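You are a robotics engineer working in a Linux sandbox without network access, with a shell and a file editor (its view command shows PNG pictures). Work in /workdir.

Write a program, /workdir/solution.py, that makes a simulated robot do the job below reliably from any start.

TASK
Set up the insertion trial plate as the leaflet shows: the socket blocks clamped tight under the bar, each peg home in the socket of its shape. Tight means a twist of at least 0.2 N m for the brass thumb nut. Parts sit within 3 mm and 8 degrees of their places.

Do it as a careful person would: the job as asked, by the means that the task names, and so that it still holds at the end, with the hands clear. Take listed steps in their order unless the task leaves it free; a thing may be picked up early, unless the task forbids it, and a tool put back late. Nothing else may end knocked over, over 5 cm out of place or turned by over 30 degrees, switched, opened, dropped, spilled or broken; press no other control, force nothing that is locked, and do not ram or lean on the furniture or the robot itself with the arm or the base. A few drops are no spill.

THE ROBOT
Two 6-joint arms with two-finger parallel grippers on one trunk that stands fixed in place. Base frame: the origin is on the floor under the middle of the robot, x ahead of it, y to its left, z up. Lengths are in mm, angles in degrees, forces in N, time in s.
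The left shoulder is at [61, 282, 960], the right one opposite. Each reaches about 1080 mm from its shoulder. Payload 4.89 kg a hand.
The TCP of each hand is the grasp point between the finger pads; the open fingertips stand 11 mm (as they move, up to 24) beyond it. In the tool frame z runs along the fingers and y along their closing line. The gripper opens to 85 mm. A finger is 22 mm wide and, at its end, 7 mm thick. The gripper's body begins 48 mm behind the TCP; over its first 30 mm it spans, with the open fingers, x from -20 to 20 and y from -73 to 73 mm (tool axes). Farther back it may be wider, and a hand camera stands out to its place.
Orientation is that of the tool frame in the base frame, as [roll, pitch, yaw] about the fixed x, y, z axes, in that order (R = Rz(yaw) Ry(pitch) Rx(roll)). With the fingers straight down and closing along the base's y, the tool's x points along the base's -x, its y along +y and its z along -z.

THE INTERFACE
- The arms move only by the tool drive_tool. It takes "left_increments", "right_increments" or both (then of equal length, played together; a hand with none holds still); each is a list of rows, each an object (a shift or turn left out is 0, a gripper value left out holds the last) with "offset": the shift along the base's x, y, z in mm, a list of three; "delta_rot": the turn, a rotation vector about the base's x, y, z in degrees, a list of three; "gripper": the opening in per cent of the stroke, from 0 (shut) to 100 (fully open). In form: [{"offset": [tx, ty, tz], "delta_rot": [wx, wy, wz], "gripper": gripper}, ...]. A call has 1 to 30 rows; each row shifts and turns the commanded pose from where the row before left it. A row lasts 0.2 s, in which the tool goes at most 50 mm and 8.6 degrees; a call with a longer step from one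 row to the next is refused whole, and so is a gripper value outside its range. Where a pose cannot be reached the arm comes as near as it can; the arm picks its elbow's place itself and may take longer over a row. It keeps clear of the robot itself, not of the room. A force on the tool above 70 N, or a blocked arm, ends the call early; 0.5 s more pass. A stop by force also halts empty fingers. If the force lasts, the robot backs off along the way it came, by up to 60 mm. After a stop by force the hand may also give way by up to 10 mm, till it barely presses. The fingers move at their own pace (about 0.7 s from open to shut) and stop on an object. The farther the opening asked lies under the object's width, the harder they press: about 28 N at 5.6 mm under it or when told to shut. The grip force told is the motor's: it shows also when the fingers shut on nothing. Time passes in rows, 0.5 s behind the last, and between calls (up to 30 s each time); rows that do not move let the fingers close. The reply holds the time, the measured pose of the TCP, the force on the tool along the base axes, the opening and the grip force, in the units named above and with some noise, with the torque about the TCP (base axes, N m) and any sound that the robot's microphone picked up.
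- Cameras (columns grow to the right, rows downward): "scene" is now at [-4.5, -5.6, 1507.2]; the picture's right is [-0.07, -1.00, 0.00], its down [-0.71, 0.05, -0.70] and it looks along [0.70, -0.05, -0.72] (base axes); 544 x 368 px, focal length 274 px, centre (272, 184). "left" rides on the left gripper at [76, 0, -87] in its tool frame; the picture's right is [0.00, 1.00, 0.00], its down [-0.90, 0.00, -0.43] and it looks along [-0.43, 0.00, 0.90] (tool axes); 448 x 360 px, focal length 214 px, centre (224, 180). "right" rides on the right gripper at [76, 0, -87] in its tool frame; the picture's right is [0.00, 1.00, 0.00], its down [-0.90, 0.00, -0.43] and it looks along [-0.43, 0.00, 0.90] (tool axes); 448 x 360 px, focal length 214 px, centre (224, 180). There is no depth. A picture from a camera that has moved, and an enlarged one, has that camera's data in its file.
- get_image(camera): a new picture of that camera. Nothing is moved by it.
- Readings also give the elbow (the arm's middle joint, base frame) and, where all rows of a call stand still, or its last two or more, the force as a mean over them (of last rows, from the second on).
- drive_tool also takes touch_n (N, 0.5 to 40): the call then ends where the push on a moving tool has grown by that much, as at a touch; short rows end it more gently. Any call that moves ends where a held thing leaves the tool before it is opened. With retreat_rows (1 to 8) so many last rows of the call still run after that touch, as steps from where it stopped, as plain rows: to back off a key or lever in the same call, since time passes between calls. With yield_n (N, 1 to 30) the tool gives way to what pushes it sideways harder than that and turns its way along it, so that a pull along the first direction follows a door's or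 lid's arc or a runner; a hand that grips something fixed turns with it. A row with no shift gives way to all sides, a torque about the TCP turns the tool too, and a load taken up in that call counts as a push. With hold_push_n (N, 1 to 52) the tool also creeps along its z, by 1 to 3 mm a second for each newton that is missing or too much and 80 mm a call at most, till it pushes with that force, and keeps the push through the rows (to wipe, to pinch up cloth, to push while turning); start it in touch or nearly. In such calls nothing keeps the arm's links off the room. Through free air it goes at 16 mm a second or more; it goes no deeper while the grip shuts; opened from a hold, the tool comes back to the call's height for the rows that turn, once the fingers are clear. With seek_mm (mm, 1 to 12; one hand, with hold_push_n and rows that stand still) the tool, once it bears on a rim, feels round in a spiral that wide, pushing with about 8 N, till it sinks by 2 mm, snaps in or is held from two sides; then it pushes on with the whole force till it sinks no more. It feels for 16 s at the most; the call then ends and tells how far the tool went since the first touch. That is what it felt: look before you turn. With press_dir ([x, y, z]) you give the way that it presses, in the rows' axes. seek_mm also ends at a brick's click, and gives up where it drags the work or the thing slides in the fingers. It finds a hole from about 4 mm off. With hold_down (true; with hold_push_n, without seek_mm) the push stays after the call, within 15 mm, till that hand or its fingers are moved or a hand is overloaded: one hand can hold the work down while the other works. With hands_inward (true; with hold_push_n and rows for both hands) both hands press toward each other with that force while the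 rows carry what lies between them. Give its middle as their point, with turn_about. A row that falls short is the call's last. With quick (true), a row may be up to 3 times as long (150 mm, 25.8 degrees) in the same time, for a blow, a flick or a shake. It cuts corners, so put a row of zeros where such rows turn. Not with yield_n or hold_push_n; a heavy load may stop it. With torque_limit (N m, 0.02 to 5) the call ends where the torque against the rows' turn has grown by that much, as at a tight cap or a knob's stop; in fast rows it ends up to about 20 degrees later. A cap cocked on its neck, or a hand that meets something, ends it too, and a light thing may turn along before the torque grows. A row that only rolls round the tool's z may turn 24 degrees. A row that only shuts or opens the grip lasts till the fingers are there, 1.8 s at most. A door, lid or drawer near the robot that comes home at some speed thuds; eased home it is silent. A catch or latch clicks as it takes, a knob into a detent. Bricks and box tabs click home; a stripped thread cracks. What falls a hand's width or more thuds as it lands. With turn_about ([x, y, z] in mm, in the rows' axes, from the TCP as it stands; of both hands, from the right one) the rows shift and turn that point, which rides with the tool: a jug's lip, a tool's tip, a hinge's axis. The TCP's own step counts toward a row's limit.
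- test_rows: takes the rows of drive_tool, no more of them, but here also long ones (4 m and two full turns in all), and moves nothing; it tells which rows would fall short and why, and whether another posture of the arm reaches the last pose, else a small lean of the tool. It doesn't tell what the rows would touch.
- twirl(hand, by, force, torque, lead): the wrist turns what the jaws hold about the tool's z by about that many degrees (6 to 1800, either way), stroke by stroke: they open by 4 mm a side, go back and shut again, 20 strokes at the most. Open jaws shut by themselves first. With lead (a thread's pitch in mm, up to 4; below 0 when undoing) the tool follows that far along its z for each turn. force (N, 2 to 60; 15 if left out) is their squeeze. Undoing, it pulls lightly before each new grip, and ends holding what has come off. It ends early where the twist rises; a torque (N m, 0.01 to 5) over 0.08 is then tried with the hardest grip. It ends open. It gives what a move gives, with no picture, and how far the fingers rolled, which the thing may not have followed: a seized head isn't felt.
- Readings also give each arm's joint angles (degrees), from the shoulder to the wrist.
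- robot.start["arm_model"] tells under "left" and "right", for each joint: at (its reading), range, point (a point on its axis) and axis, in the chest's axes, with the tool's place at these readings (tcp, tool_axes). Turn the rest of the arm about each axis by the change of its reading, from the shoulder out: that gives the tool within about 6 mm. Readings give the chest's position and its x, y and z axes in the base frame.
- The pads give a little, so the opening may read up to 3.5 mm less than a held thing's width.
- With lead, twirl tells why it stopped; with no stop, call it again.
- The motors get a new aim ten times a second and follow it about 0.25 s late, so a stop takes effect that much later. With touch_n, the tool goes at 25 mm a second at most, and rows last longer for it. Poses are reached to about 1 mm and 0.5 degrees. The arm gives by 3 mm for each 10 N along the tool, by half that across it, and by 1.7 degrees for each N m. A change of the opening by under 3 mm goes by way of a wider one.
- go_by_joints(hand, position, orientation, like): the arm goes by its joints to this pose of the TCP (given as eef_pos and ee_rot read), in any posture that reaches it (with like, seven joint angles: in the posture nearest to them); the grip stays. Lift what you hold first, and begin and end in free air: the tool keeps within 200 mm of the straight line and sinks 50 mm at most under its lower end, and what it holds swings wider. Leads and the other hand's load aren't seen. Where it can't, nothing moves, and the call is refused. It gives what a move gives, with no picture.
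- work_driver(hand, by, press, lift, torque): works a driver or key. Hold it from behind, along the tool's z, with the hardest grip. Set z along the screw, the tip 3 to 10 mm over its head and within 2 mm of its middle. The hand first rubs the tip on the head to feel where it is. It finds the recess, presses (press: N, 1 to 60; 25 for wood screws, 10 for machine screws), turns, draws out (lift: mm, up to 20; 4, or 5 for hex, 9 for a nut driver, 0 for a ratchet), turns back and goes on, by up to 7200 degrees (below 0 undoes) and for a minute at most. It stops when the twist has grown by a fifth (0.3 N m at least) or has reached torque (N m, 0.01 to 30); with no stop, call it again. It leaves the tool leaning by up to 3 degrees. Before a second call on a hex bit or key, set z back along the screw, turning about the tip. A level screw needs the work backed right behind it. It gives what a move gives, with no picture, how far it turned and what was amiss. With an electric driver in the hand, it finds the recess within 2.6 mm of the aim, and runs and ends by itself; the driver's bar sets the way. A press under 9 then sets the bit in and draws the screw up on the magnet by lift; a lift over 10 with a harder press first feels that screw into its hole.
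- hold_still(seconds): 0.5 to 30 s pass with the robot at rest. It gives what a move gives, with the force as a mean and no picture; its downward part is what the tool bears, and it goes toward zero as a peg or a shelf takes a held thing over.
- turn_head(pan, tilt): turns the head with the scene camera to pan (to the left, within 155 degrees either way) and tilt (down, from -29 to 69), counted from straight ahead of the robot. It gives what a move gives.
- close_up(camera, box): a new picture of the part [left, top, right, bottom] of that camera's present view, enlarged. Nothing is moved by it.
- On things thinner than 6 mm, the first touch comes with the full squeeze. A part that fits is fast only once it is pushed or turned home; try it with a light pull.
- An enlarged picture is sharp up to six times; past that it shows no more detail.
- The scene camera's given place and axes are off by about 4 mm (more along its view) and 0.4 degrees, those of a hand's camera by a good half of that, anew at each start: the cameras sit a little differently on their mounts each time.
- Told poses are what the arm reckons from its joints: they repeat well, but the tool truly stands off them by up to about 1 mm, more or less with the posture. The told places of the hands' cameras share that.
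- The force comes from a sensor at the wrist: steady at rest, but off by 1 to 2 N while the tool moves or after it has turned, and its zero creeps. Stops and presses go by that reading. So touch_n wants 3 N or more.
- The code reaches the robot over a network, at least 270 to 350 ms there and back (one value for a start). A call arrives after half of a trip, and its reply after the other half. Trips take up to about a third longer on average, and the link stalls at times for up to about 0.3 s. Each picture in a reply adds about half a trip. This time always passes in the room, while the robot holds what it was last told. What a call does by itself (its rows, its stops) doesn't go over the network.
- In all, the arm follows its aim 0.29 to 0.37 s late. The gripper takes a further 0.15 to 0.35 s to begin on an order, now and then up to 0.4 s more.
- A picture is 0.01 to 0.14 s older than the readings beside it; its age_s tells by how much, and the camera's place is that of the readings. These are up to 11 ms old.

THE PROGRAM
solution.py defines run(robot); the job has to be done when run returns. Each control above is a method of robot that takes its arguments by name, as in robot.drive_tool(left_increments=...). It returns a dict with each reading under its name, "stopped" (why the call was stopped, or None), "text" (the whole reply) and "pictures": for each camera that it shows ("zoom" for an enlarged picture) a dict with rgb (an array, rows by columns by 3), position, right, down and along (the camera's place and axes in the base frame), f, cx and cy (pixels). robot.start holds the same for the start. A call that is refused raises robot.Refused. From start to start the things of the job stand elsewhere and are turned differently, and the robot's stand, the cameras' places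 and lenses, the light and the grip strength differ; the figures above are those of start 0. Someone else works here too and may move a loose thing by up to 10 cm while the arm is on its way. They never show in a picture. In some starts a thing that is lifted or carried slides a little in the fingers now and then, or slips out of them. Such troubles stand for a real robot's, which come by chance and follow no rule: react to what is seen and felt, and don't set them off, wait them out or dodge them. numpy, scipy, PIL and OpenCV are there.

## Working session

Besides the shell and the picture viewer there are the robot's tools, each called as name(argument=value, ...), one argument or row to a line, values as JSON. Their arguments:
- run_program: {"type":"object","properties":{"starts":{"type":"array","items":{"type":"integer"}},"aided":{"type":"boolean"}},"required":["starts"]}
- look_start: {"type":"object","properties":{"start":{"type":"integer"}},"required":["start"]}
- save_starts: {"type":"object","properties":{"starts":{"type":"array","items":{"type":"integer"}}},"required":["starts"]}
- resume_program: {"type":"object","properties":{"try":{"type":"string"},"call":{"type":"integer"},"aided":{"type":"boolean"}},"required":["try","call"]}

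Start 0 reads:
t: 0.0
left_eef_pos: [520.6, 288.0, 1057.7]
left_ee_rot: [180.0, 0.0, 180.0]
left_force: [0.0, 0.0, 0.0]
left_torque: [0.0, 0.0, 0.0]
left_opening: 85.1
left_grip_force: 0.1
left_joint angles: [-0.2, -3.1, 0.0, 105.5, 102.5, 90.0, -0.2]
left_elbow: [36.9, 412.9, 1383.9]
right_eef_pos: [505.1, -243.9, 1065.5]
right_ee_rot: [180.0, 0.1, 179.9]
right_force: [0.0, 0.0, 0.0]
right_torque: [0.0, 0.0, 0.0]
right_opening: 85.1
right_grip_force: 0.1
right_joint angles: [5.3, -3.4, 0.0, 104.7, 101.4, 90.0, 5.4]
right_elbow: [34.1, -414.8, 1383.9]
chest position: [-0.1, 0.1, 959.9]
chest axes: [[1.0, 0.0, 0.0], [0.0, 1.0, 0.0], [0.0, 0.0, 1.0]]
head pan, tilt: [-3.9, 45.7]
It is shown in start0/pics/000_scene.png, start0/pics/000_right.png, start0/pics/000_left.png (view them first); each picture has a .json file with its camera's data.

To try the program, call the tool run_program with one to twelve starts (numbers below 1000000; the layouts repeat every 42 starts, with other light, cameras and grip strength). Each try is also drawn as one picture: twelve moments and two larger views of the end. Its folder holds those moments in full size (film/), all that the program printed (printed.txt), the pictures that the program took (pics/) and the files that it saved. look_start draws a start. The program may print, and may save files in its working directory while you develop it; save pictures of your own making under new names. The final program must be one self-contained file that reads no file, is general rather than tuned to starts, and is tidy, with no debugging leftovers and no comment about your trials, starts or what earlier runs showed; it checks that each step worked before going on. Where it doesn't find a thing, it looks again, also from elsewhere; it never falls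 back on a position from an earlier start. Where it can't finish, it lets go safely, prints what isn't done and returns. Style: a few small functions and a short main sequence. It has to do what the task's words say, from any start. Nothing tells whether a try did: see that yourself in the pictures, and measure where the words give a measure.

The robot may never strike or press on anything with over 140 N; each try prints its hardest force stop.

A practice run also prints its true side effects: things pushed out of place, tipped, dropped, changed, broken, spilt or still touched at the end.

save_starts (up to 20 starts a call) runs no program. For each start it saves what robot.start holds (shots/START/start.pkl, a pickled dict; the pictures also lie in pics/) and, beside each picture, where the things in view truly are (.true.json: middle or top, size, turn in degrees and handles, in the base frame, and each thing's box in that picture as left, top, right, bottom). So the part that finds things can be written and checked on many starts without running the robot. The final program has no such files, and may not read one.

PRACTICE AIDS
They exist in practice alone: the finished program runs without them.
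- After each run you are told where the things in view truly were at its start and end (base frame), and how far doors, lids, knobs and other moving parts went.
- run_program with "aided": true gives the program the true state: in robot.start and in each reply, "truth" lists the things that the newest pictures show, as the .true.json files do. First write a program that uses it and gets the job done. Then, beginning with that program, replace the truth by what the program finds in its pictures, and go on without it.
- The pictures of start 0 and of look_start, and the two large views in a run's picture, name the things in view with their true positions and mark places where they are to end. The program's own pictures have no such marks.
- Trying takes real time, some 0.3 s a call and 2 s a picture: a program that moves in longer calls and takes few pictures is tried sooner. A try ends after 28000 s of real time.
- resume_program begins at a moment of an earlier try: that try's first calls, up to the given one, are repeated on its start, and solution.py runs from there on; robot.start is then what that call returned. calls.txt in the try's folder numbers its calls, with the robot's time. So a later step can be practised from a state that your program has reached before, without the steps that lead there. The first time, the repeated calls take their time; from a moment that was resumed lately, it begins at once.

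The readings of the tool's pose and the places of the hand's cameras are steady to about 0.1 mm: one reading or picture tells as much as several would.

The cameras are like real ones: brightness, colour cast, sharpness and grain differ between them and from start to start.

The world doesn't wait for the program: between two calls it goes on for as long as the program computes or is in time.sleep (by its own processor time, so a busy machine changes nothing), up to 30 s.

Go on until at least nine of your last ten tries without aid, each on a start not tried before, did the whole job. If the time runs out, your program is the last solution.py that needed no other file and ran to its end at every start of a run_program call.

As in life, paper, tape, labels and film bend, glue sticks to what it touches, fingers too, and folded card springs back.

```bash
cd /workdir; ls -laR . | head -50; cat start0/pics/*.json; nproc; python3 -V
```

```text
.:
total 16
drwxr-xr-x  4 agent agent 4096 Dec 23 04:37 .
drwxr-xr-x 22 root  root  4096 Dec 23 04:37 ..
drwxr-xr-x  2 agent agent 4096 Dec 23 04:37 pics
drwxr-xr-x  3 agent agent 4096 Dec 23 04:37 start0

./pics:
total 8
drwxr-xr-x 2 agent agent 4096 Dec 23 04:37 .
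drwxr-xr-x 4 agent agent 4096 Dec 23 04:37 ..

./start0:
total 12
drwxr-xr-x 3 agent agent 4096 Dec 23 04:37 .
drwxr-xr-x 4 agent agent 4096 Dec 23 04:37 ..
drwxr-xr-x 2 agent agent 4096 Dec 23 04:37 pics

./start0/pics:
total 744
drwxr-xr-x 2 agent agent   4096 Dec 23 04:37 .
drwxr-xr-x 3 agent agent   4096 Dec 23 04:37 ..
-rw-r--r-- 1 agent agent    192 Jan  1  1970 000_left.json
-rw-r--r-- 1 agent agent 231138 Jan  1  1970 000_left.png
-rw-r--r-- 1 agent agent    195 Jan  1  1970 000_right.json
-rw-r--r-- 1 agent agent 234731 Jan  1  1970 000_right.png
-rw-r--r-- 1 agent agent    195 Jan  1  1970 000_scene.json
-rw-r--r-- 1 agent agent 266742 Jan  1  1970 000_scene.png
{"position": [444.6, 288.1, 1144.2], "right": [-0.0004, 1.0, 0.0006], "down": [0.9027, 0.0001, 0.4303], "along": [0.4303, 0.0007, -0.9027], "f": 214.5, "cx": 224.0, "cy": 180.0, "age_s": 0.02}{"position": [428.8, -243.4, 1152.7], "right": [0.0018, 1.0, 0.0002], "down": [0.9022, -0.0017, 0.4311], "along": [0.4311, -0.0006, -0.9022], "f": 214.5, "cx": 224.0, "cy": 180.0, "age_s": 0.021}{"position": [-4.5, -5.6, 1507.2], "right": [-0.0688, -0.9976, 0.0], "down": [-0.7136, 0.0492, -0.6989], "along": [0.6972, -0.0481, -0.7152], "f": 274.2, "cx": 272.0, "cy": 184.0, "age_s": 0.051}2
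Python 3.13.15
```

View /workdir/start0/pics/000_scene.png

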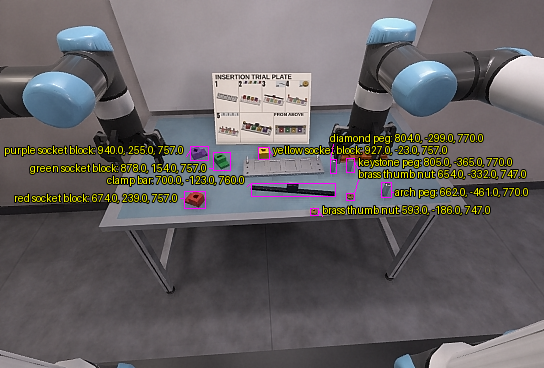

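View /workdir/start0/pics/000_left.png

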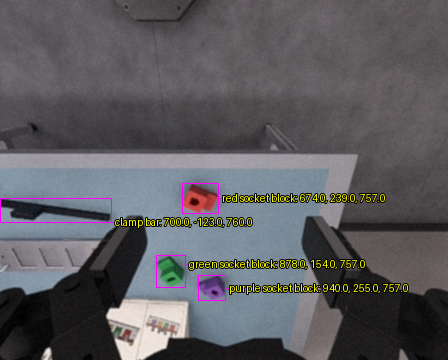

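View /workdir/start0/pics/000_right.png

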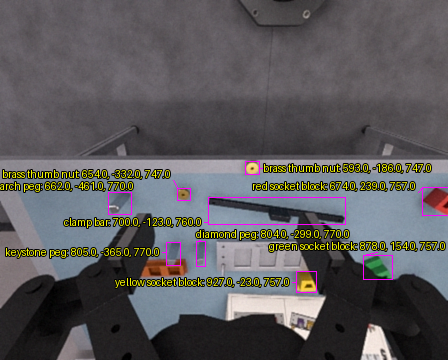

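save_starts(
  starts=[0,1,2,3,4,5,6,7,8,9,10,11,12,13,14,15,16,17,18,19],
)

```text
shots/0: start.pkl, pics/000_scene.true.json, pics/000_right.true.json, pics/000_left.true.json
shots/1: start.pkl, pics/000_scene.true.json, pics/000_right.true.json, pics/000_left.true.json
shots/2: start.pkl, pics/000_scene.true.json, pics/000_right.true.json, pics/000_left.true.json
shots/3: start.pkl, pics/000_scene.true.json, pics/000_right.true.json, pics/000_left.true.json
shots/4: start.pkl, pics/000_scene.true.json, pics/000_right.true.json, pics/000_left.true.json
shots/5: start.pkl, pics/000_scene.true.json, pics/000_right.true.json, pics/000_left.true.json
shots/6: start.pkl, pics/000_scene.true.json, pics/000_right.true.json, pics/000_left.true.json
shots/7: start.pkl, pics/000_scene.true.json, pics/000_right.true.json, pics/000_left.true.json
shots/8: start.pkl, pics/000_scene.true.json, pics/000_right.true.json, pics/000_left.true.json
shots/9: start.pkl, pics/000_scene.true.json, pics/000_right.true.json, pics/000_left.true.json
shots/10: start.pkl, pics/000_scene.true.json, pics/000_right.true.json, pics/000_left.true.json
shots/11: start.pkl, pics/000_scene.true.json, pics/000_right.true.json, pics/000_left.true.json
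shots/12: start.pkl, pics/000_scene.true.json, pics/000_right.true.json, pics/000_left.true.json
shots/13: start.pkl, pics/000_scene.true.json, pics/000_right.true.json, pics/000_left.true.json
shots/14: start.pkl, pics/000_scene.true.json, pics/000_right.true.json, pics/000_left.true.json
shots/15: start.pkl, pics/000_scene.true.json, pics/000_right.true.json, pics/000_left.true.json
shots/16: start.pkl, pics/000_scene.true.json, pics/000_right.true.json, pics/000_left.true.json
shots/17: start.pkl, pics/000_scene.true.json, pics/000_right.true.json, pics/000_left.true.json
shots/18: start.pkl, pics/000_scene.true.json, pics/000_right.true.json, pics/000_left.true.json
shots/19: start.pkl, pics/000_scene.true.json, pics/000_right.true.json, pics/000_left.true.json
```

look_start(
  start=1,
)

```text
t: 0.0
left_eef_pos: [514.5, 223.6, 1045.8]
left_ee_rot: [-180.0, 0.1, -179.9]
left_force: [0.0, 0.0, 0.0]
left_torque: [0.0, 0.0, 0.0]
left_opening: 85.1
left_grip_force: 0.1
left_joint angles: [7.7, -0.4, 0.0, 104.8, 104.4, 90.0, 7.7]
left_elbow: [55.9, 414.0, 1384.9]
right_eef_pos: [523.6, -199.9, 1030.4]
right_ee_rot: [179.9, -0.1, -180.0]
right_force: [0.0, 0.0, 0.0]
right_torque: [0.0, 0.0, 0.0]
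right_opening: 85.1
right_grip_force: 0.0
right_joint angles: [10.2, 2.7, 0.0, 103.9, 106.5, 89.9, 10.2]
right_elbow: [79.2, -409.8, 1384.9]
chest position: [-0.0, -0.1, 960.0]
chest axes: [[1.0, 0.0, 0.0], [0.0, 1.0, 0.0], [0.0, 0.0, 1.0]]
head pan, tilt: [8.4, 43.4]
pictures: runs/002_start1/pics/000_scene.png, runs/002_start1/pics/000_right.png, runs/002_start1/pics/000_left.png
```

```bash
cd /workdir; cat shots/0/pics/000_scene.true.json; echo; ls shots/0/pics; python3 -c "
import pickle
s=pickle.load(open('shots/0/start.pkl','rb'))
for k,v in s.items():
    if k!='pictures': print(k,':',v)
"
```

```text
{"time_s": 0.0, "things": [{"name": "red socket block", "centre": [674.0, 239.0, 757.0], "size": [40.0, 62.0, 34.0], "yaw": -26.0, "tilt": 0, "foot_top_z": [740.0, 774.0], "box": [184, 191, 205, 208]}, {"name": "arch peg", "centre": [662.0, -461.0, 770.0], "size": [17.0, 18.0, 60.0], "yaw": 11.0, "tilt": 0, "foot_top_z": [740.0, 800.0], "box": [381, 182, 391, 197]}, {"name": "green socket block", "centre": [878.0, 154.0, 757.0], "size": [40.0, 62.0, 34.0], "yaw": 123.0, "tilt": 0, "foot_top_z": [740.0, 774.0], "box": [213, 152, 230, 170]}, {"name": "yellow socket block", "centre": [927.0, -23.0, 757.0], "size": [40.0, 62.0, 34.0], "yaw": -87.0, "tilt": 0, "foot_top_z": [740.0, 774.0], "box": [258, 147, 269, 159]}, {"name": "keystone peg", "centre": [805.0, -365.0, 770.0], "size": [22.0, 16.0, 60.0], "yaw": 82.0, "tilt": 0, "foot_top_z": [740.0, 800.0], "box": [346, 158, 354, 172]}, {"name": "purple socket block", "centre": [940.0, 255.0, 757.0], "size": [40.0, 62.0, 34.0], "yaw": -153.0, "tilt": 0, "foot_top_z": [740.0, 774.0], "box": [190, 146, 208, 160]}, {"name": "diamond peg", "centre": [804.0, -299.0, 770.0], "size": [28.0, 20.0, 60.0], "yaw": 139.0, "tilt":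 0, "foot_top_z": [740.0, 800.0], "box": [330, 159, 336, 173]}, {"name": "clamp bar", "centre": [700.0, -123.0, 760.0], "size": [316.0, 15.0, 40.0], "yaw": 81.0, "tilt": 0, "foot_top_z": [740.0, 780.0], "box": [251, 183, 335, 196]}, {"name": "brass thumb nut", "centre": [593.0, -186.0, 747.0], "size": [25.0, 25.0, 15.0], "yaw": -102.0, "tilt": 0, "foot_top_z": [740.0, 755.0], "box": [310, 208, 318, 215]}, {"name": "brass thumb nut", "centre": [654.0, -332.0, 747.0], "size": [25.0, 25.0, 15.0], "yaw": 22.0, "tilt": 0, "foot_top_z": [740.0, 755.0], "box": [346, 193, 354, 200]}]}
000_left.json
000_left.png
000_left.true.json
000_right.json
000_right.png
000_right.true.json
000_scene.json
000_scene.png
000_scene.true.json
stopped : None
text : t: 0.0
left_eef_pos: [520.6, 288.0, 1057.7]
left_ee_rot: [180.0, 0.0, 180.0]
left_force: [0.0, 0.0, 0.0]
left_torque: [0.0, 0.0, 0.0]
left_opening: 85.1
left_grip_force: 0.1
left_joint angles: [-0.2, -3.1, 0.0, 105.5, 102.5, 90.0, -0.2]
left_elbow: [36.9, 412.9, 1383.9]
right_eef_pos: [505.1, -243.9, 1065.5]
right_ee_rot: [180.0, 0.1, 179.9]
right_force: [0.0, 0.0, 0.0]
right_torque: [0.0, 0.0, 0.0]
right_opening: 85.1
right_grip_force: 0.1
right_joint angles: [5.3, -3.4, 0.0, 104.7, 101.4, 90.0, 5.4]
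right_elbow: [34.1, -414.8, 1383.9]
chest position: [-0.1, 0.1, 959.9]
chest axes: [[1.0, 0.0, 0.0], [0.0, 1.0, 0.0], [0.0, 0.0, 1.0]]
head pan, tilt: [-3.9, 45.7]
t : 0.0
left_eef_pos : [520.6, 288.0, 1057.7]
left_ee_rot : [180.0, 0.0, 180.0]
left_force : [0.0, 0.0, 0.0]
left_torque : [0.0, 0.0, 0.0]
left_opening : 85.1
left_grip_force : 0.1
left_joint angles : [-0.2, -3.1, 0.0, 105.5, 102.5, 90.0, -0.2]
left_elbow : [36.9, 412.9, 1383.9]
right_eef_pos : [505.1, -243.9, 1065.5]
right_ee_rot : [180.0, 0.1, 179.9]
right_force : [0.0, 0.0, 0.0]
right_torque : [0.0, 0.0, 0.0]
right_opening : 85.1
right_grip_force : 0.1
right_joint angles : [5.3, -3.4, 0.0, 104.7, 101.4, 90.0, 5.4]
right_elbow : [34.1, -414.8, 1383.9]
chest position : [-0.1, 0.1, 959.9]
chest axes : [[1.0, 0.0, 0.0], [0.0, 1.0, 0.0], [0.0, 0.0, 1.0]]
head pan, tilt : [-3.9, 45.7]
arm_model : {'left': {'at': [-0.22, -3.09, 0.0, 105.55, 102.47, 90.02, -0.19], 'range': [[-170.0, 170.0], [-95.0, 112.0], [0.0, 0.0], [2.0, 164.0], [-66.0, 273.0], [-170.0, 170.0], [-175.0, 175.0]], 'point': [[60.0, 420.0, 0.0], [60.5, 282.0, 0.0], [60.5, 282.0, 0.0], [37.1, 412.9, 424.4], [419.9, 414.4, 339.8], [420.4, 287.4, 339.8], [520.4, 287.8, 239.8]], 'axis': [[0.0, 0.0, -1.0], [-0.0039, 1.0, 0.0], [0.0, 0.0, 0.0], [-0.0039, 1.0, 0.0], [0.0039, -1.0, 0.0], [1.0, 0.0039, 0.0002], [-0.0002, -0.0003, 1.0]], 'slides': [False, False, False, False, False, False, False], 'tcp': [520.5, 287.9, 97.8], 'tool_axes': [[-1.0, -0.0005, -0.0002], [-0.0005, 1.0, 0.0003], [0.0002, 0.0003, -1.0]]}, 'right': {'at': [5.34, -3.41, 0.0, 104.7, 101.36, 90.02, 5.44], 'range': [[-170.0, 170.0], [-95.0, 112.0], [0.0, 0.0], [2.0, 164.0], [-66.0, 273.0], [-170.0, 170.0], [-175.0, 175.0]], 'point': [[60.0, -420.0, 0.0], [47.2, -282.6, 0.0], [47.2, -282.6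, 0.0], [34.2, -415.4, 424.2], [416.9, -379.6, 347.5], [405.1, -253.1, 347.5], [504.8, -243.9, 247.6]], 'axis': [[0.0, 0.0, 1.0], [-0.0931, 0.9957, 0.0], [0.0, 0.0, 0.0], [-0.0931, 0.9957, 0.0], [0.0931, -0.9957, 0.0], [-0.9957, -0.0931, -0.0012], [0.0013, -0.0003, -1.0]], 'slides': [False, False, False, False, False, False, False], 'tcp': [505.0, -243.9, 105.6], 'tool_axes': [[-1.0, 0.0018, -0.0013], [0.0018, 1.0, -0.0003], [0.0013, -0.0003, -1.0]]}}
```

View /workdir/runs/002_start1/pics/000_scene.png

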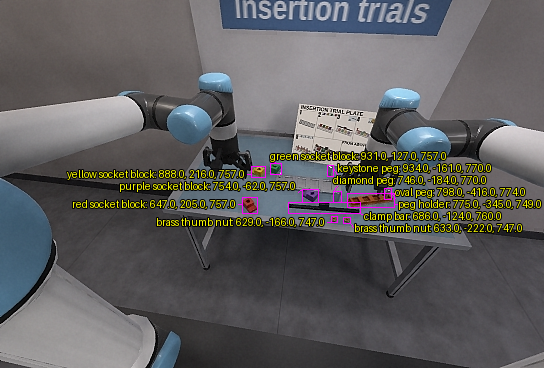

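```bash
cd /workdir; python3 -c "
import json,glob
for s in range(20):
    th={}
    for c in ['scene','left','right']:
        for t in json.load(open(f'shots/{s}/pics/000_{c}.true.json'))['things']:
            th[(t['name'],tuple(t['centre']))]=t
    print('== start',s)
    for k in sorted(th): 
        t=th[k]; print('  ',t['name'],t['centre'],t['size'],t['yaw'],t['tilt'],t['foot_top_z'], {a:b for a,b in t.items() if a not in ('name','centre','size','yaw','tilt','foot_top_z','box')} or '')
" | head -150
python3 -c "
from PIL import Image
W=Image.new('RGB',(544*3,368*4))
for s in range(12):
    W.paste(Image.open(f'/workdir/shots/{s}/pics/000_scene.png'),((s%3)*544,(s//3)*368))
W.save('/workdir/pics/sheet0.png')
"
```

```text
== start 0
   arch peg [662.0, -461.0, 770.0] [17.0, 18.0, 60.0] 11.0 0 [740.0, 800.0] 
   brass thumb nut [593.0, -186.0, 747.0] [25.0, 25.0, 15.0] -102.0 0 [740.0, 755.0] 
   brass thumb nut [654.0, -332.0, 747.0] [25.0, 25.0, 15.0] 22.0 0 [740.0, 755.0] 
   clamp bar [700.0, -123.0, 760.0] [316.0, 15.0, 40.0] 81.0 0 [740.0, 780.0] 
   diamond peg [804.0, -299.0, 770.0] [28.0, 20.0, 60.0] 139.0 0 [740.0, 800.0] 
   green socket block [878.0, 154.0, 757.0] [40.0, 62.0, 34.0] 123.0 0 [740.0, 774.0] 
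   keystone peg [805.0, -365.0, 770.0] [22.0, 16.0, 60.0] 82.0 0 [740.0, 800.0] 
   purple socket block [940.0, 255.0, 757.0] [40.0, 62.0, 34.0] -153.0 0 [740.0, 774.0] 
   red socket block [674.0, 239.0, 757.0] [40.0, 62.0, 34.0] -26.0 0 [740.0, 774.0] 
   yellow socket block [927.0, -23.0, 757.0] [40.0, 62.0, 34.0] -87.0 0 [740.0, 774.0] 
== start 1
   brass thumb nut [629.0, -166.0, 747.0] [25.0, 25.0, 15.0] -170.0 0 [740.0, 755.0] 
   brass thumb nut [633.0, -222.0, 747.0] [25.0, 25.0, 15.0] -128.0 0 [740.0, 755.0] 
   clamp bar [686.0, -124.0, 760.0] [316.0, 15.0, 40.0] -87.0 0 [740.0, 780.0] 
   diamond peg [746.0, -184.0, 770.0] [28.0, 20.0, 60.0] -81.0 0 [740.0, 800.0] 
   green socket block [931.0, 127.0, 757.0] [40.0, 62.0, 34.0] -111.0 0 [740.0, 774.0] 
   keystone peg [934.0, -161.0, 770.0] [22.0, 16.0, 60.0] 54.0 0 [740.0, 800.0] 
   oval peg [798.0, -416.0, 774.0] [24.0, 12.0, 60.0] -22.0 0 [744.0, 804.0] 
   peg holder [775.0, -345.0, 749.0] [212.0, 50.0, 18.0] -72.0 0 [740.0, 758.0] 
   purple socket block [754.0, -62.0, 757.0] [40.0, 62.0, 34.0] -33.0 0 [740.0, 774.0] 
   red socket block [647.0, 205.0, 757.0] [40.0, 62.0, 34.0] 136.0 0 [740.0, 774.0] 
   yellow socket block [888.0, 216.0, 757.0] [40.0, 62.0, 34.0] -20.0 0 [740.0, 774.0] 
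== start 2
   arch peg [649.0, -20.0, 770.0] [17.0, 18.0, 60.0] -141.0 0 [740.0, 800.0] 
   brass thumb nut [648.0, -131.0, 747.0] [25.0, 25.0, 15.0] -36.0 0 [740.0, 755.0] 
   brass thumb nut [713.0, -12.0, 747.0] [25.0, 25.0, 15.0] -24.0 0 [740.0, 755.0] 
   clamp bar [680.0, 172.0, 760.0] [316.0, 15.0, 40.0] -116.0 0 [740.0, 780.0] 
   diamond peg [691.0, -274.0, 770.0] [28.0, 20.0, 60.0] 61.0 0 [740.0, 800.0] 
   green socket block [803.0, 503.0, 757.0] [40.0, 62.0, 34.0] 71.0 0 [740.0, 774.0] 
   keystone peg [735.0, -143.0, 770.0] [22.0, 16.0, 60.0] 92.0 0 [740.0, 800.0] 
   oval peg [905.0, -292.0, 774.0] [24.0, 12.0, 60.0] -25.0 0 [744.0, 804.0] 
   purple socket block [903.0, 447.0, 757.0] [40.0, 62.0, 34.0] 102.0 0 [740.0, 774.0] 
   red socket block [667.0, 434.0, 757.0] [40.0, 62.0, 34.0] -39.0 0 [740.0, 774.0] 
   yellow socket block [936.0, 295.0, 757.0] [40.0, 62.0, 34.0] -47.0 0 [740.0, 774.0] 
== start 3
   arch peg [615.0, -110.0, 770.0] [17.0, 18.0, 60.0] -92.0 0 [740.0, 800.0] 
   brass thumb nut [655.0, -164.0, 747.0] [25.0, 25.0, 15.0] 14.0 0 [740.0, 755.0] 
   brass thumb nut [712.0, -333.0, 747.0] [25.0, 25.0, 15.0] -153.0 0 [740.0, 755.0] 
   clamp bar [679.0, 51.0, 760.0] [316.0, 15.0, 40.0] -94.0 0 [740.0, 780.0] 
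   diamond peg [840.0, -227.0, 770.0] [28.0, 20.0, 60.0] 110.0 0 [740.0, 800.0] 
   green socket block [781.0, 200.0, 757.0] [40.0, 62.0, 34.0] 174.0 0 [740.0, 774.0] 
   keystone peg [713.0, -443.0, 770.0] [22.0, 16.0, 60.0] 164.0 0 [740.0, 800.0] 
   oval peg [780.0, -385.0, 774.0] [24.0, 12.0, 60.0] -40.0 0 [744.0, 804.0] 
   peg holder [780.0, -310.0, 749.0] [212.0, 50.0, 18.0] -90.0 0 [740.0, 758.0] 
   purple socket block [697.0, 267.0, 757.0] [40.0, 62.0, 34.0] 124.0 0 [740.0, 774.0] 
   red socket block [728.0, 391.0, 757.0] [40.0, 62.0, 34.0] -69.0 0 [740.0, 774.0] 
   yellow socket block [836.0, 321.0, 757.0] [40.0, 62.0, 34.0] -121.0 0 [740.0, 774.0] 
== start 4
   arch peg [892.0, -631.0, 770.0] [17.0, 18.0, 60.0] 51.0 0 [740.0, 800.0] 
   brass thumb nut [688.0, -195.0, 747.0] [25.0, 25.0, 15.0] 3.0 0 [740.0, 755.0] 
   brass thumb nut [823.0, -246.0, 747.0] [25.0, 25.0, 15.0] 40.0 0 [740.0, 755.0] 
   clamp bar [759.0, -141.0, 760.0] [316.0, 15.0, 40.0] -86.0 0 [740.0, 780.0] 
   diamond peg [669.0, -428.0, 770.0] [28.0, 20.0, 60.0] -91.0 0 [740.0, 800.0] 
   green socket block [869.0, 83.0, 757.0] [40.0, 62.0, 34.0] -135.0 0 [740.0, 774.0] 
   keystone peg [803.0, -322.0, 770.0] [22.0, 16.0, 60.0] -88.0 0 [740.0, 800.0] 
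   purple socket block [738.0, 64.0, 757.0] [40.0, 62.0, 34.0] -65.0 0 [740.0, 774.0] 
   red socket block [757.0, 149.0, 757.0] [40.0, 62.0, 34.0] -99.0 0 [740.0, 774.0] 
   yellow socket block [800.0, 277.0, 757.0] [40.0, 62.0, 34.0] -97.0 0 [740.0, 774.0] 
== start 5
   arch peg [852.0, -275.0, 770.0] [17.0, 18.0, 60.0] 171.0 0 [740.0, 800.0] 
   brass thumb nut [671.0, -228.0, 747.0] [25.0, 25.0, 15.0] 38.0 0 [740.0, 755.0] 
   brass thumb nut [693.0, -350.0, 747.0] [25.0, 25.0, 15.0] 45.0 0 [740.0, 755.0] 
   clamp bar [945.0, -68.0, 760.0] [316.0, 15.0, 40.0] 101.0 0 [740.0, 780.0] 
   diamond peg [736.0, -138.0, 770.0] [28.0, 20.0, 60.0] 11.0 0 [740.0, 800.0] 
   green socket block [895.0, 158.0, 757.0] [40.0, 62.0, 34.0] 68.0 0 [740.0, 774.0] 
   keystone peg [925.0, -284.0, 770.0] [22.0, 16.0, 60.0] 143.0 0 [740.0, 800.0] 
   oval peg [763.0, -514.0, 774.0] [24.0, 12.0, 60.0] -50.0 0 [744.0, 804.0] 
   peg holder [776.0, -440.0, 749.0] [212.0, 50.0, 18.0] -100.0 0 [740.0, 758.0] 
   purple socket block [670.0, 331.0, 757.0] [40.0, 62.0, 34.0] -152.0 0 [740.0, 774.0] 
   red socket block [724.0, 158.0, 757.0] [40.0, 62.0, 34.0] -145.0 0 [740.0, 774.0] 
   yellow socket block [740.0, -31.0, 757.0] [40.0, 62.0, 34.0] -87.0 0 [740.0, 774.0] 
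== start 6
   arch peg [849.0, -278.0, 770.0] [17.0, 18.0, 60.0] -135.0 0 [740.0, 800.0] 
   brass thumb nut [715.0, -314.0, 747.0] [25.0, 25.0, 15.0] 13.0 0 [740.0, 755.0] 
   brass thumb nut [762.0, -444.0, 747.0] [25.0, 25.0, 15.0] 62.0 0 [740.0, 755.0] 
   clamp bar [671.0, -11.0, 760.0] [316.0, 15.0, 40.0] -105.0 0 [740.0, 780.0] 
   diamond peg [892.0, -187.0, 770.0] [28.0, 20.0, 60.0] 47.0 0 [740.0, 800.0] 
   green socket block [718.0, 306.0, 757.0] [40.0, 62.0, 34.0] -69.0 0 [740.0, 774.0] 
   keystone peg [845.0, -150.0, 770.0] [22.0, 16.0, 60.0] -7.0 0 [740.0, 800.0] 
   oval peg [780.0, -335.0, 774.0] [24.0, 12.0, 60.0] -40.0 0 [744.0, 804.0] 
   peg holder [780.0, -260.0, 749.0] [212.0, 50.0, 18.0] -90.0 0 [740.0, 758.0] 
   purple socket block [732.0, 414.0, 757.0] [40.0, 62.0, 34.0] -6.0 0 [740.0, 774.0] 
   red socket block [717.0, 204.0, 757.0] [40.0, 62.0, 34.0] -76.0 0 [740.0, 774.0] 
   yellow socket block [821.0, 329.0, 757.0] [40.0, 62.0, 34.0] -66.0 0 [740.0, 774.0] 
== start 7
   arch peg [982.0, -343.0, 770.0] [17.0, 18.0, 60.0] -83.0 0 [740.0, 800.0] 
   brass thumb nut [709.0, -443.0, 747.0] [25.0, 25.0, 15.0] 9.0 0 [740.0, 755.0] 
   brass thumb nut [737.0, -57.0, 747.0] [25.0, 25.0, 15.0] 43.0 0 [740.0, 755.0] 
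   clamp bar [680.0, -130.0, 760.0] [316.0, 15.0, 40.0] 94.0 0 [740.0, 780.0] 
   diamond peg [756.0, -195.0, 770.0] [28.0, 20.0, 60.0] -10.0 0 [740.0, 800.0] 
   green socket block [933.0, 141.0, 757.0] [40.0, 62.0, 34.0] -19.0 0 [740.0, 774.0] 
   keystone peg [944.0, -239.0, 770.0] [22.0, 16.0, 60.0] 87.0 0 [740.0, 800.0] 
   oval peg [780.0, -435.0, 774.0] [24.0, 12.0, 60.0] -40.0 0 [744.0, 804.0] 
   peg holder [780.0, -360.0, 749.0] [212.0, 50.0, 18.0] -90.0 0 [740.0, 758.0] 
   purple socket block [700.0, 97.0, 757.0] [40.0, 62.0, 34.0] -116.0 0 [740.0, 774.0] 
   red socket block [694.0, 292.0, 757.0] [40.0, 62.0, 34.0] 110.0 0 [740.0, 774.0] 
   yellow socket block [887.0, 315.0, 757.0] [40.0, 62.0, 34.0] 19.0 0 [740.0, 774.0] 
== start 8
   arch peg [690.0, 32.0, 770.0] [17.0, 18.0, 60.0] 171.0 0 [740.0, 800.0] 
   brass thumb nut [856.0, -236.0, 747.0] [25.0, 25.0, 15.0] -120.0 0 [740.0, 755.0] 
   brass thumb nut [945.0, -294.0, 747.0] [25.0, 25.0, 15.0] -80.0 0 [740.0, 755.0] 
   clamp bar [615.0, 110.0, 760.0] [316.0, 15.0, 40.0] -84.0 0 [740.0, 780.0] 
   diamond peg [699.0, -122.0, 770.0] [28.0, 20.0, 60.0] -99.0 0 [740.0, 800.0] 
   green socket block [806.0, 202.0, 757.0] [40.0, 62.0, 34.0] 90.0 0 [740.0, 774.0] 
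   keystone peg [727.0, -208.0, 770.0] [22.0, 16.0, 60.0] 158.0 0 [740.0, 800.0] 
   oval peg [780.0, -385.0, 774.0] [24.0, 12.0, 60.0] -40.0 0 [744.0, 804.0] 
   peg holder [780.0, -310.0, 749.0] [212.0, 50.0, 18.0] -90.0 0 [740.0, 758.0] 
   purple socket block [876.0, 374.0, 757.0] [40.0, 62.0, 34.0] 20.0 0 [740.0, 774.0] 
   red socket block [784.0, 333.0, 757.0] [40.0, 62.0, 34.0] -146.0 0 [740.0, 774.0] 
   yellow socket block [927.0, 9.0, 757.0] [40.0, 62.0, 34.0] -76.0 0 [740.0, 774.0] 
== start 9
   arch peg [778.0, -87.0, 770.0] [17.0, 18.0, 60.0] -118.0 0 [740.0, 800.0] 
   brass thumb nut [775.0, -157.0, 747.0] [25.0, 25.0, 15.0] 56.0 0 [740.0, 755.0] 
   brass thumb nut [866.0, -175.0, 747.0] [25.0, 25.0, 15.0] 158.0 0 [740.0, 755.0] 
   clamp bar [728.0, -1.0, 760.0] [316.0, 15.0, 40.0] 90.0 0 [740.0, 780.0] 
   diamond peg [881.0, 40.0, 776.0] [28.0, 20.0, 60.0] -48.0 0 [746.0, 806.0] 
   green socket block [715.0, 419.0, 757.0] [40.0, 62.0, 34.0] 118.0 0 [740.0, 774.0] 
   keystone peg [791.0, 42.0, 770.0] [22.0, 16.0, 60.0] -162.0 0 [740.0, 800.0] 
   oval peg [793.0, -385.0, 774.0] [24.0, 12.0, 60.0] -36.0 0 [744.0, 804.0] 
   purple socket block [786.0, 212.0, 757.0] [40.0, 62.0, 34.0] -166.0 0 [740.0, 774.0] 
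   red socket block [924.0, 201.0, 757.0] [40.0, 62.0, 34.0] -98.0 0 [740.0, 774.0] 
   yellow socket block [1013.0, 377.0, 757.0] [40.0, 62.0, 34.0] -176.0 0 [740.0, 774.0] 
== start 10
   arch peg [632.0, -271.0, 770.0] [17.0, 18.0, 60.0] 157.0 0 [740.0, 800.0] 
   brass thumb nut [628.0, 127.0, 747.0] [25.0, 25.0, 15.0] 89.0 0 [740.0, 755.0] 
   brass thumb nut [972.0, -215.0, 747.0] [25.0, 25.0, 15.0] 39.0 0 [740.0, 755.0] 
   clamp bar [717.0, 142.0, 760.0] [316.0, 15.0, 40.0] -91.0 0 [740.0, 780.0] 
   diamond peg [769.0, 134.0, 770.0] [28.0, 20.0, 60.0] -59.0 0 [740.0, 800.0] 
   green socket block [918.0, 315.0, 757.0] [40.0, 62.0, 34.0] -167.0 0 [740.0, 774.0] 
   keystone peg [882.0, -114.0, 770.0] [22.0, 16.0, 60.0] 89.0 0 [740.0, 800.0] 
   oval peg [756.0, -258.0, 774.0] [24.0, 12.0, 60.0] -53.0 0 [744.0, 804.0] 
   peg holder [773.0, -185.0, 749.0] [212.0, 50.0, 18.0] -103.0 0 [740.0, 758.0] 
   purple socket block [647.0, 397.0, 757.0] [40.0, 62.0, 34.0] 3.0 0 [740.0, 774.0] 
   red socket block [641.0, 246.0, 757.0] [40.0, 62.0, 34.0] -121.0 0 [740.0, 774.0] 
   yellow socket block [725.0, 459.0, 757.0] [40.0, 62.0, 34.0] -47.0 0 [740.0, 774.0] 
== start 11
   arch peg [690.0, -271.0, 770.0] [17.0, 18.0, 60.0] 8.0 0 [740.0, 800.0] 
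   brass thumb nut [659.0, -17.0, 747.0] [25.0, 25.0, 15.0] -128.0 0 [740.0, 755.0] 
   brass thumb nut [981.0, -158.0, 747.0] [25.0, 25.0, 15.0] 111.0 0 [740.0, 755.0] 
   clamp bar [716.0, 110.0, 760.0] [316.0, 15.0, 40.0] -87.0 0 [740.0, 780.0] 
   diamond peg [700.0, -132.0, 770.0] [28.0, 20.0, 60.0] 44.0 0 [740.0, 800.0] 
   green socket block [670.0, 330.0, 757.0] [40.0, 62.0, 34.0] 60.0 0 [740.0, 774.0] 
   keystone peg [730.0, -355.0, 770.0] [22.0, 16.0, 60.0] -131.0 0 [740.0, 800.0] 
   oval peg [818.0, -362.0, 774.0] [24.0, 12.0, 60.0] -34.0 0 [744.0, 804.0] 
   peg holder [811.0, -288.0, 749.0] [212.0, 50.0, 18.0] -84.0 0 [740.0, 758.0] 
   purple socket block [837.0, 265.0, 757.0] [40.0, 62.0, 34.0] -29.0 0 [740.0, 774.0] 
   red socket block [630.0, 125.0, 757.0] [40.0, 62.0, 34.0] 141.0 0 [740.0, 774.0] 
   yellow socket block [896.0, 407.0, 757.0] [40.0, 62.0, 34.0] 107.0 0 [740.0, 774.0] 
== start 12Exception ignored on flushing sys.stdout:
BrokenPipeError: [Errno 32] Broken pipe
```

View /workdir/pics/sheet0.png

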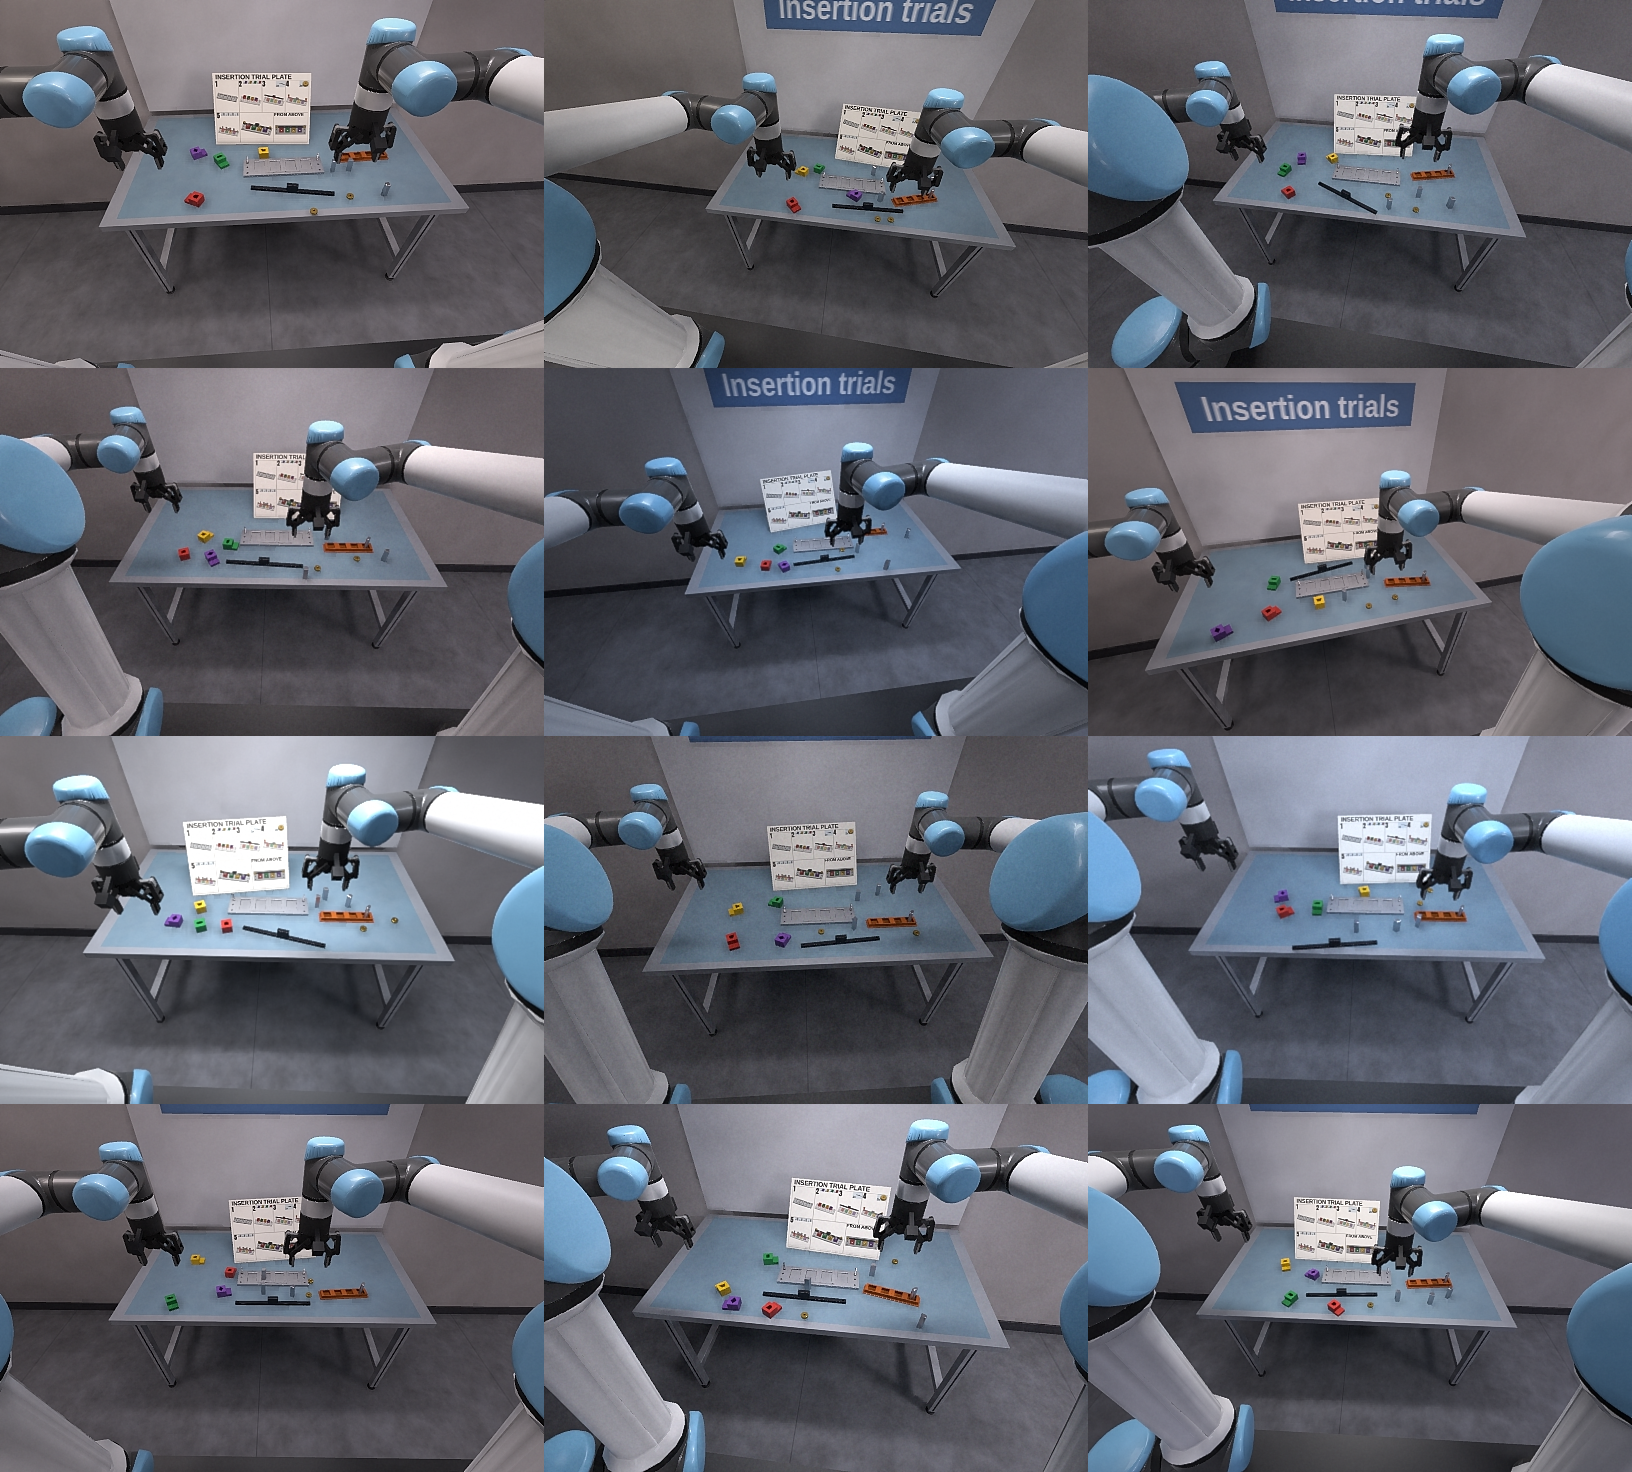

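```bash
cd /workdir; cat > solution.py <<'EOF'
import numpy as np
def run(robot):
    r = robot.close_up(camera="scene", box=[205,66,318,148])
    print(r["text"]); print({k:(v if k!='rgb' else v.shape) for k,v in r["pictures"]["zoom"].items()})
    for b in ([210,70,262,112],[260,70,314,112],[210,106,262,146],[262,106,314,146],[235,140,335,205],[325,140,400,205],[180,140,240,175],[175,180,215,215]):
        r = robot.close_up(camera="scene", box=b)
        print(r["text"]); print({k:(v if k!='rgb' else v.shape) for k,v in r["pictures"]["zoom"].items()})
    r = robot.drive_tool(right_increments=[{"offset":[0,-30,0]}]*5, left_increments=[{"offset":[0,30,0]}]*5)
    print(r["text"]); print(r.keys(), r["pictures"].keys())
    print(r.get("truth"))
    r = robot.get_image(camera="scene")
    print(r["text"]); print(r.keys(), r["pictures"].keys())
    print(r.get("truth"))
EOF
```

```text
(no output)
```

run_program(
  starts=[0],
  aided=true,
)

```text
start 0: the program ran to its end; ended at 7 s after 11 calls; force stops 0; side effects: none; picture: runs/003_start0/film.png
truly, at the start (base frame, mm): red socket block middle [674.0, 239.0, 757.0], turned -26.0 degrees; arch peg middle [662.0, -461.0, 770.0], turned 11.0 degrees; green socket block middle [878.0, 154.0, 757.0], turned 123.0 degrees; yellow socket block middle [927.0, -23.0, 757.0], turned -87.0 degrees; keystone peg middle [805.0, -365.0, 770.0], turned 82.0 degrees; purple socket block middle [940.0, 255.0, 757.0], turned -153.0 degrees; diamond peg middle [804.0, -299.0, 770.0], turned 139.0 degrees; clamp bar middle [700.0, -123.0, 760.0], turned 81.0 degrees; brass thumb nut middle [593.0, -186.0, 747.0], turned -102.0 degrees; brass thumb nut middle [654.0, -332.0, 747.0], turned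 22.0 degrees
truly, at the end (base frame, mm): red socket block middle [674.0, 239.0, 757.0], turned -26.0 degrees; arch peg middle [662.0, -461.0, 770.0], turned 11.0 degrees; green socket block middle [878.0, 154.0, 757.0], turned 123.0 degrees; oval peg middle [885.0, -524.0, 774.0], turned -38.0 degrees; yellow socket block middle [927.0, -23.0, 757.0], turned -87.0 degrees; keystone peg middle [805.0, -365.0, 770.0], turned 82.0 degrees; purple socket block middle [940.0, 255.0, 757.0], turned -153.0 degrees; diamond peg middle [804.0, -299.0, 770.0], turned 139.0 degrees; clamp bar middle [700.0, -123.0, 760.0], turned 81.0 degrees; brass thumb nut middle [593.0, -186.0, 747.0], turned -102.0 degrees; brass thumb nut middle [654.0, -332.0, 747.0], turned 22.0 degrees
, -365.0, 770.0], 'size': [22.0, 16.0, 60.0], 'yaw': 82.0, 'tilt': 0, 'foot_top_z': [740.0, 800.0]}, {'name': 'purple socket block', 'centre': [940.0, 255.0, 757.0], 'size': [40.0, 62.0, 34.0], 'yaw': -153.0, 'tilt': 0, 'foot_top_z': [740.0, 774.0]}, {'name': 'diamond peg', 'centre': [804.0, -299.0, 770.0], 'size': [28.0, 20.0, 60.0], 'yaw': 139.0, 'tilt': 0, 'foot_top_z': [740.0, 800.0]}, {'name': 'clamp bar', 'centre': [700.0, -123.0, 760.0], 'size': [316.0, 15.0, 40.0], 'yaw': 81.0, 'tilt': 0, 'foot_top_z': [740.0, 780.0]}, {'name': 'brass thumb nut', 'centre': [593.0, -186.0, 747.0], 'size': [25.0, 25.0, 15.0], 'yaw': -102.0, 'tilt': 0, 'foot_top_z': [740.0, 755.0]}, {'name': 'brass thumb nut', 'centre': [654.0, -332.0, 747.0], 'size': [25.0, 25.0, 15.0], 'yaw': 22.0, 'tilt': 0, 'foot_top_z': [740.0, 755.0]}]
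taken
dict_keys(['stopped', 'text', 'taken', 'truth', 'pictures']) dict_keys(['scene'])
[{'name': 'red socket block', 'centre': [674.0, 239.0, 757.0], 'size': [40.0, 62.0, 34.0], 'yaw': -26.0, 'tilt': 0, 'foot_top_z': [740.0, 774.0]}, {'name': 'arch peg', 'centre': [662.0, -461.0, 770.0], 'size': [17.0, 18.0, 60.0], 'yaw': 11.0, 'tilt': 0, 'foot_top_z': [740.0, 800.0]}, {'name': 'green socket block', 'centre': [878.0, 154.0, 757.0], 'size': [40.0, 62.0, 34.0], 'yaw': 123.0, 'tilt': 0, 'foot_top_z': [740.0, 774.0]}, {'name': 'oval peg', 'centre': [885.0, -524.0, 774.0], 'size': [24.0, 12.0, 60.0], 'yaw': -38.0, 'tilt': 0, 'foot_top_z': [744.0, 804.0]}, {'name': 'yellow socket block', 'centre': [927.0, -23.0, 757.0], 'size': [40.0, 62.0, 34.0], 'yaw': -87.0, 'tilt': 0, 'foot_top_z': [740.0, 774.0]}, {'name': 'keystone peg', 'centre': [805.0, -365.0, 770.0], 'size': [22.0, 16.0, 60.0], 'yaw': 82.0, 'tilt': 0, 'foot_top_z': [740.0, 800.0]}, {'name': 'purple socket block', 'centre': [940.0, 255.0, 757.0], 'size': [40.0, 62.0, 34.0], 'yaw': -153.0, 'tilt': 0, 'foot_top_z': [740.0, 774.0]}, {'name': 'diamond peg', 'centre': [804.0, -299.0, 770.0], 'size': [28.0, 20.0, 60.0], 'yaw': 139.0, 'tilt': 0, 'foot_top_z': [740.0, 800.0]}, {'name': 'clamp bar', 'centre': [700.0, -123.0, 760.0], 'size': [316.0, 15.0, 40.0], 'yaw': 81.0, 'tilt': 0, 'foot_top_z': [740.0, 780.0]}, {'name': 'brass thumb nut', 'centre': [593.0, -186.0, 747.0], 'size': [25.0, 25.0, 15.0], 'yaw': -102.0, 'tilt': 0, 'foot_top_z': [740.0, 755.0]}, {'name': 'brass thumb nut', 'centre': [654.0, -332.0, 747.0], 'size': [25.0, 25.0, 15.0], 'yaw': 22.0, 'tilt': 0, 'foot_top_z': [740.0, 755.0]}]
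```

```bash
cd /workdir; ls -R runs/003_start0; cut -c1-400 runs/003_start0/printed.txt | head -40; cat runs/003_start0/calls.txt
```

```text
runs/003_start0:
calls.txt
film
film.png
pics
printed.txt
solution.py

runs/003_start0/film:
00_0s.png
01_0s.png
02_6s.png
03_6s.png
04_6s.png
05_6s.png
06_6s.png
07_6s.png
08_6s.png
09_6s.png
10_7s.png
11_7s.png

runs/003_start0/pics:
000_left.json
000_left.png
000_right.json
000_right.png
000_scene.json
000_scene.png
001_zoom.json
001_zoom.png
002_zoom.json
002_zoom.png
003_zoom.json
003_zoom.png
004_zoom.json
004_zoom.png
005_zoom.json
005_zoom.png
006_zoom.json
006_zoom.png
007_zoom.json
007_zoom.png
008_zoom.json
008_zoom.png
009_zoom.json
009_zoom.png
012_scene.json
012_scene.png
4.49 times; it has an f, cx and cy of its own
{'position': array([  -4.5,   -5.6, 1507.2]), 'right': array([-0.0688, -0.9976,  0.    ]), 'down': array([-0.7136,  0.0492, -0.6989]), 'along': array([ 0.6972, -0.0481, -0.7153]), 'f': 1230.4, 'cx': 319.1, 'cy': 529.6, 'age_s': 0.05, 'rgb': (368, 544, 3)}
8.76 times; it has an f, cx and cy of its own
{'position': array([  -4.5,   -5.6, 1507.2]), 'right': array([-0.0688, -0.9976,  0.    ]), 'down': array([-0.7136,  0.0492, -0.6989]), 'along': array([ 0.6972, -0.0481, -0.7152]), 'f': 2402.2, 'cx': 587.4, 'cy': 998.9, 'age_s': 0.042, 'rgb': (368, 544, 3)}
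8.76 times; it has an f, cx and cy of its own
{'position': array([  -4.5,   -5.6, 1507.2]), 'right': array([-0.0688, -0.9976,  0.    ]), 'down': array([-0.7136,  0.0492, -0.6989]), 'along': array([ 0.6972, -0.0481, -0.7153]), 'f': 2402.2, 'cx': 140.6, 'cy': 998.9, 'age_s': 0.038, 'rgb': (368, 544, 3)}
9.20 times; it has an f, cx and cy of its own
{'position': array([  -4.5,   -5.6, 1507.2]), 'right': array([-0.0688, -0.9976,  0.    ]), 'down': array([-0.7136,  0.0492, -0.6989]), 'along': array([ 0.6972, -0.0481, -0.7152]), 'f': 2522.3, 'cx': 603.2, 'cy': 717.6, 'age_s': 0.053, 'rgb': (368, 544, 3)}
9.20 times; it has an f, cx and cy of its own
{'position': array([  -4.5,   -5.6, 1507.2]), 'right': array([-0.0688, -0.9976,  0.    ]), 'down': array([-0.7136,  0.0492, -0.6989]), 'along': array([ 0.6972, -0.0481, -0.7153]), 'f': 2522.3, 'cx': 124.8, 'cy': 717.6, 'age_s': 0.046, 'rgb': (368, 544, 3)}
5.44 times; it has an f, cx and cy of its own
{'position': array([  -4.5,   -5.6, 1507.2]), 'right': array([-0.0688, -0.9976,  0.    ]), 'down': array([-0.7136,  0.0492, -0.6989]), 'along': array([ 0.6972, -0.0481, -0.7152]), 'f': 1491.5, 'cx': 201.3, 'cy': 246.6, 'age_s': 0.028, 'rgb': (368, 544, 3)}
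5.66 times; it has an f, cx and cy of its own
{'position': array([  -4.5,   -5.6, 1507.2]), 'right': array([-0.0688, -0.9976,  0.    ]), 'down': array([-0.7136,  0.0492, -0.6989]), 'along': array([ 0.6972, -0.0481, -0.7153]), 'f': 1552.2, 'cx': -240.4, 'cy': 249.1, 'age_s': 0.04, 'rgb': (368, 544, 3)}
9.07 times; it has an f, cx and cy of its own
{'position': array([  -4.5,   -5.6, 1507.2]), 'right': array([-0.0688, -0.9976,  0.    ]), 'down': array([-0.7136,  0.0492, -0.6989]), 'along': array([ 0.6972, -0.0481, -0.7153]), 'f': 2485.8, 'cx': 834.1, 'cy': 424.3, 'age_s': 0.042, 'rgb': (368, 544, 3)}
10.51 times; it has an f, cx and cy of its own
{'position': array([  -4.5,   -5.6, 1507.2]), 'right': array([-0.0688, -0.9976,  0.    ]), 'down': array([-0.7136,  0.0492, -0.6989]), 'along': array([ 0.6972, -0.0481, -0.7153]), 'f': 2882.6, 'cx': 1081.6, 'cy': 42.1, 'age_s': 0.034, 'rgb': (368, 544, 3)}
t: 6.0
left_eef_pos: [520.4, 437.8, 1058.0]
left_ee_rot: [-179.9, 0.0, 180.0]
left_force: [0.5, 0.3, 0.4]
left_torque: [-0.04, 0.05, 0.02]
left_opening: 85.1
left_grip_force: 0.0
left_joint angles: [-19.2, -5.7, 0.0, 107.9, 102.2, 89.9, -19.2]
left_elbow: [22.1, 399.0, 1383.0]
right_eef_pos: [504.7, -393.8, 1065.7]
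right_ee_rot: [179.9, 0.1, 179.9]
right_force: [0.0, 0.1, 0.2]
right_torque: [-0.01, 0.03, 0.04]
right_opening: 85.1
right_grip_force: 0.0
right_joint angles: [-14.2, -8.2, 0.0, 108.9, 100.8, 89.9, -14.1]
right_elbow: [3.2, -397.9, 1380.9]
left joints allow a turn about the tool's z of: [150.0, -190.0]
right joints allow a turn about the tool's z of: [190.0, -160.0]
chest position: [-0.1, 0.1, 959.9]
chest axes: [[1.0, 0.0, 0.0], [0.0, 1.0, 0.0], [0.0, 0.0, 1.0]]
head pan, tilt: [-3.9, 45.7]
1 0.2 s close_up
2 0.7 s close_up
3 1.1 s close_up
4 1.5 s close_up
5 2.0 s close_up
6 2.5 s close_up
7 2.9 s close_up
8 3.4 s close_up
9 3.9 s close_up
10 6.0 s drive_tool
11 6.2 s get_image
```

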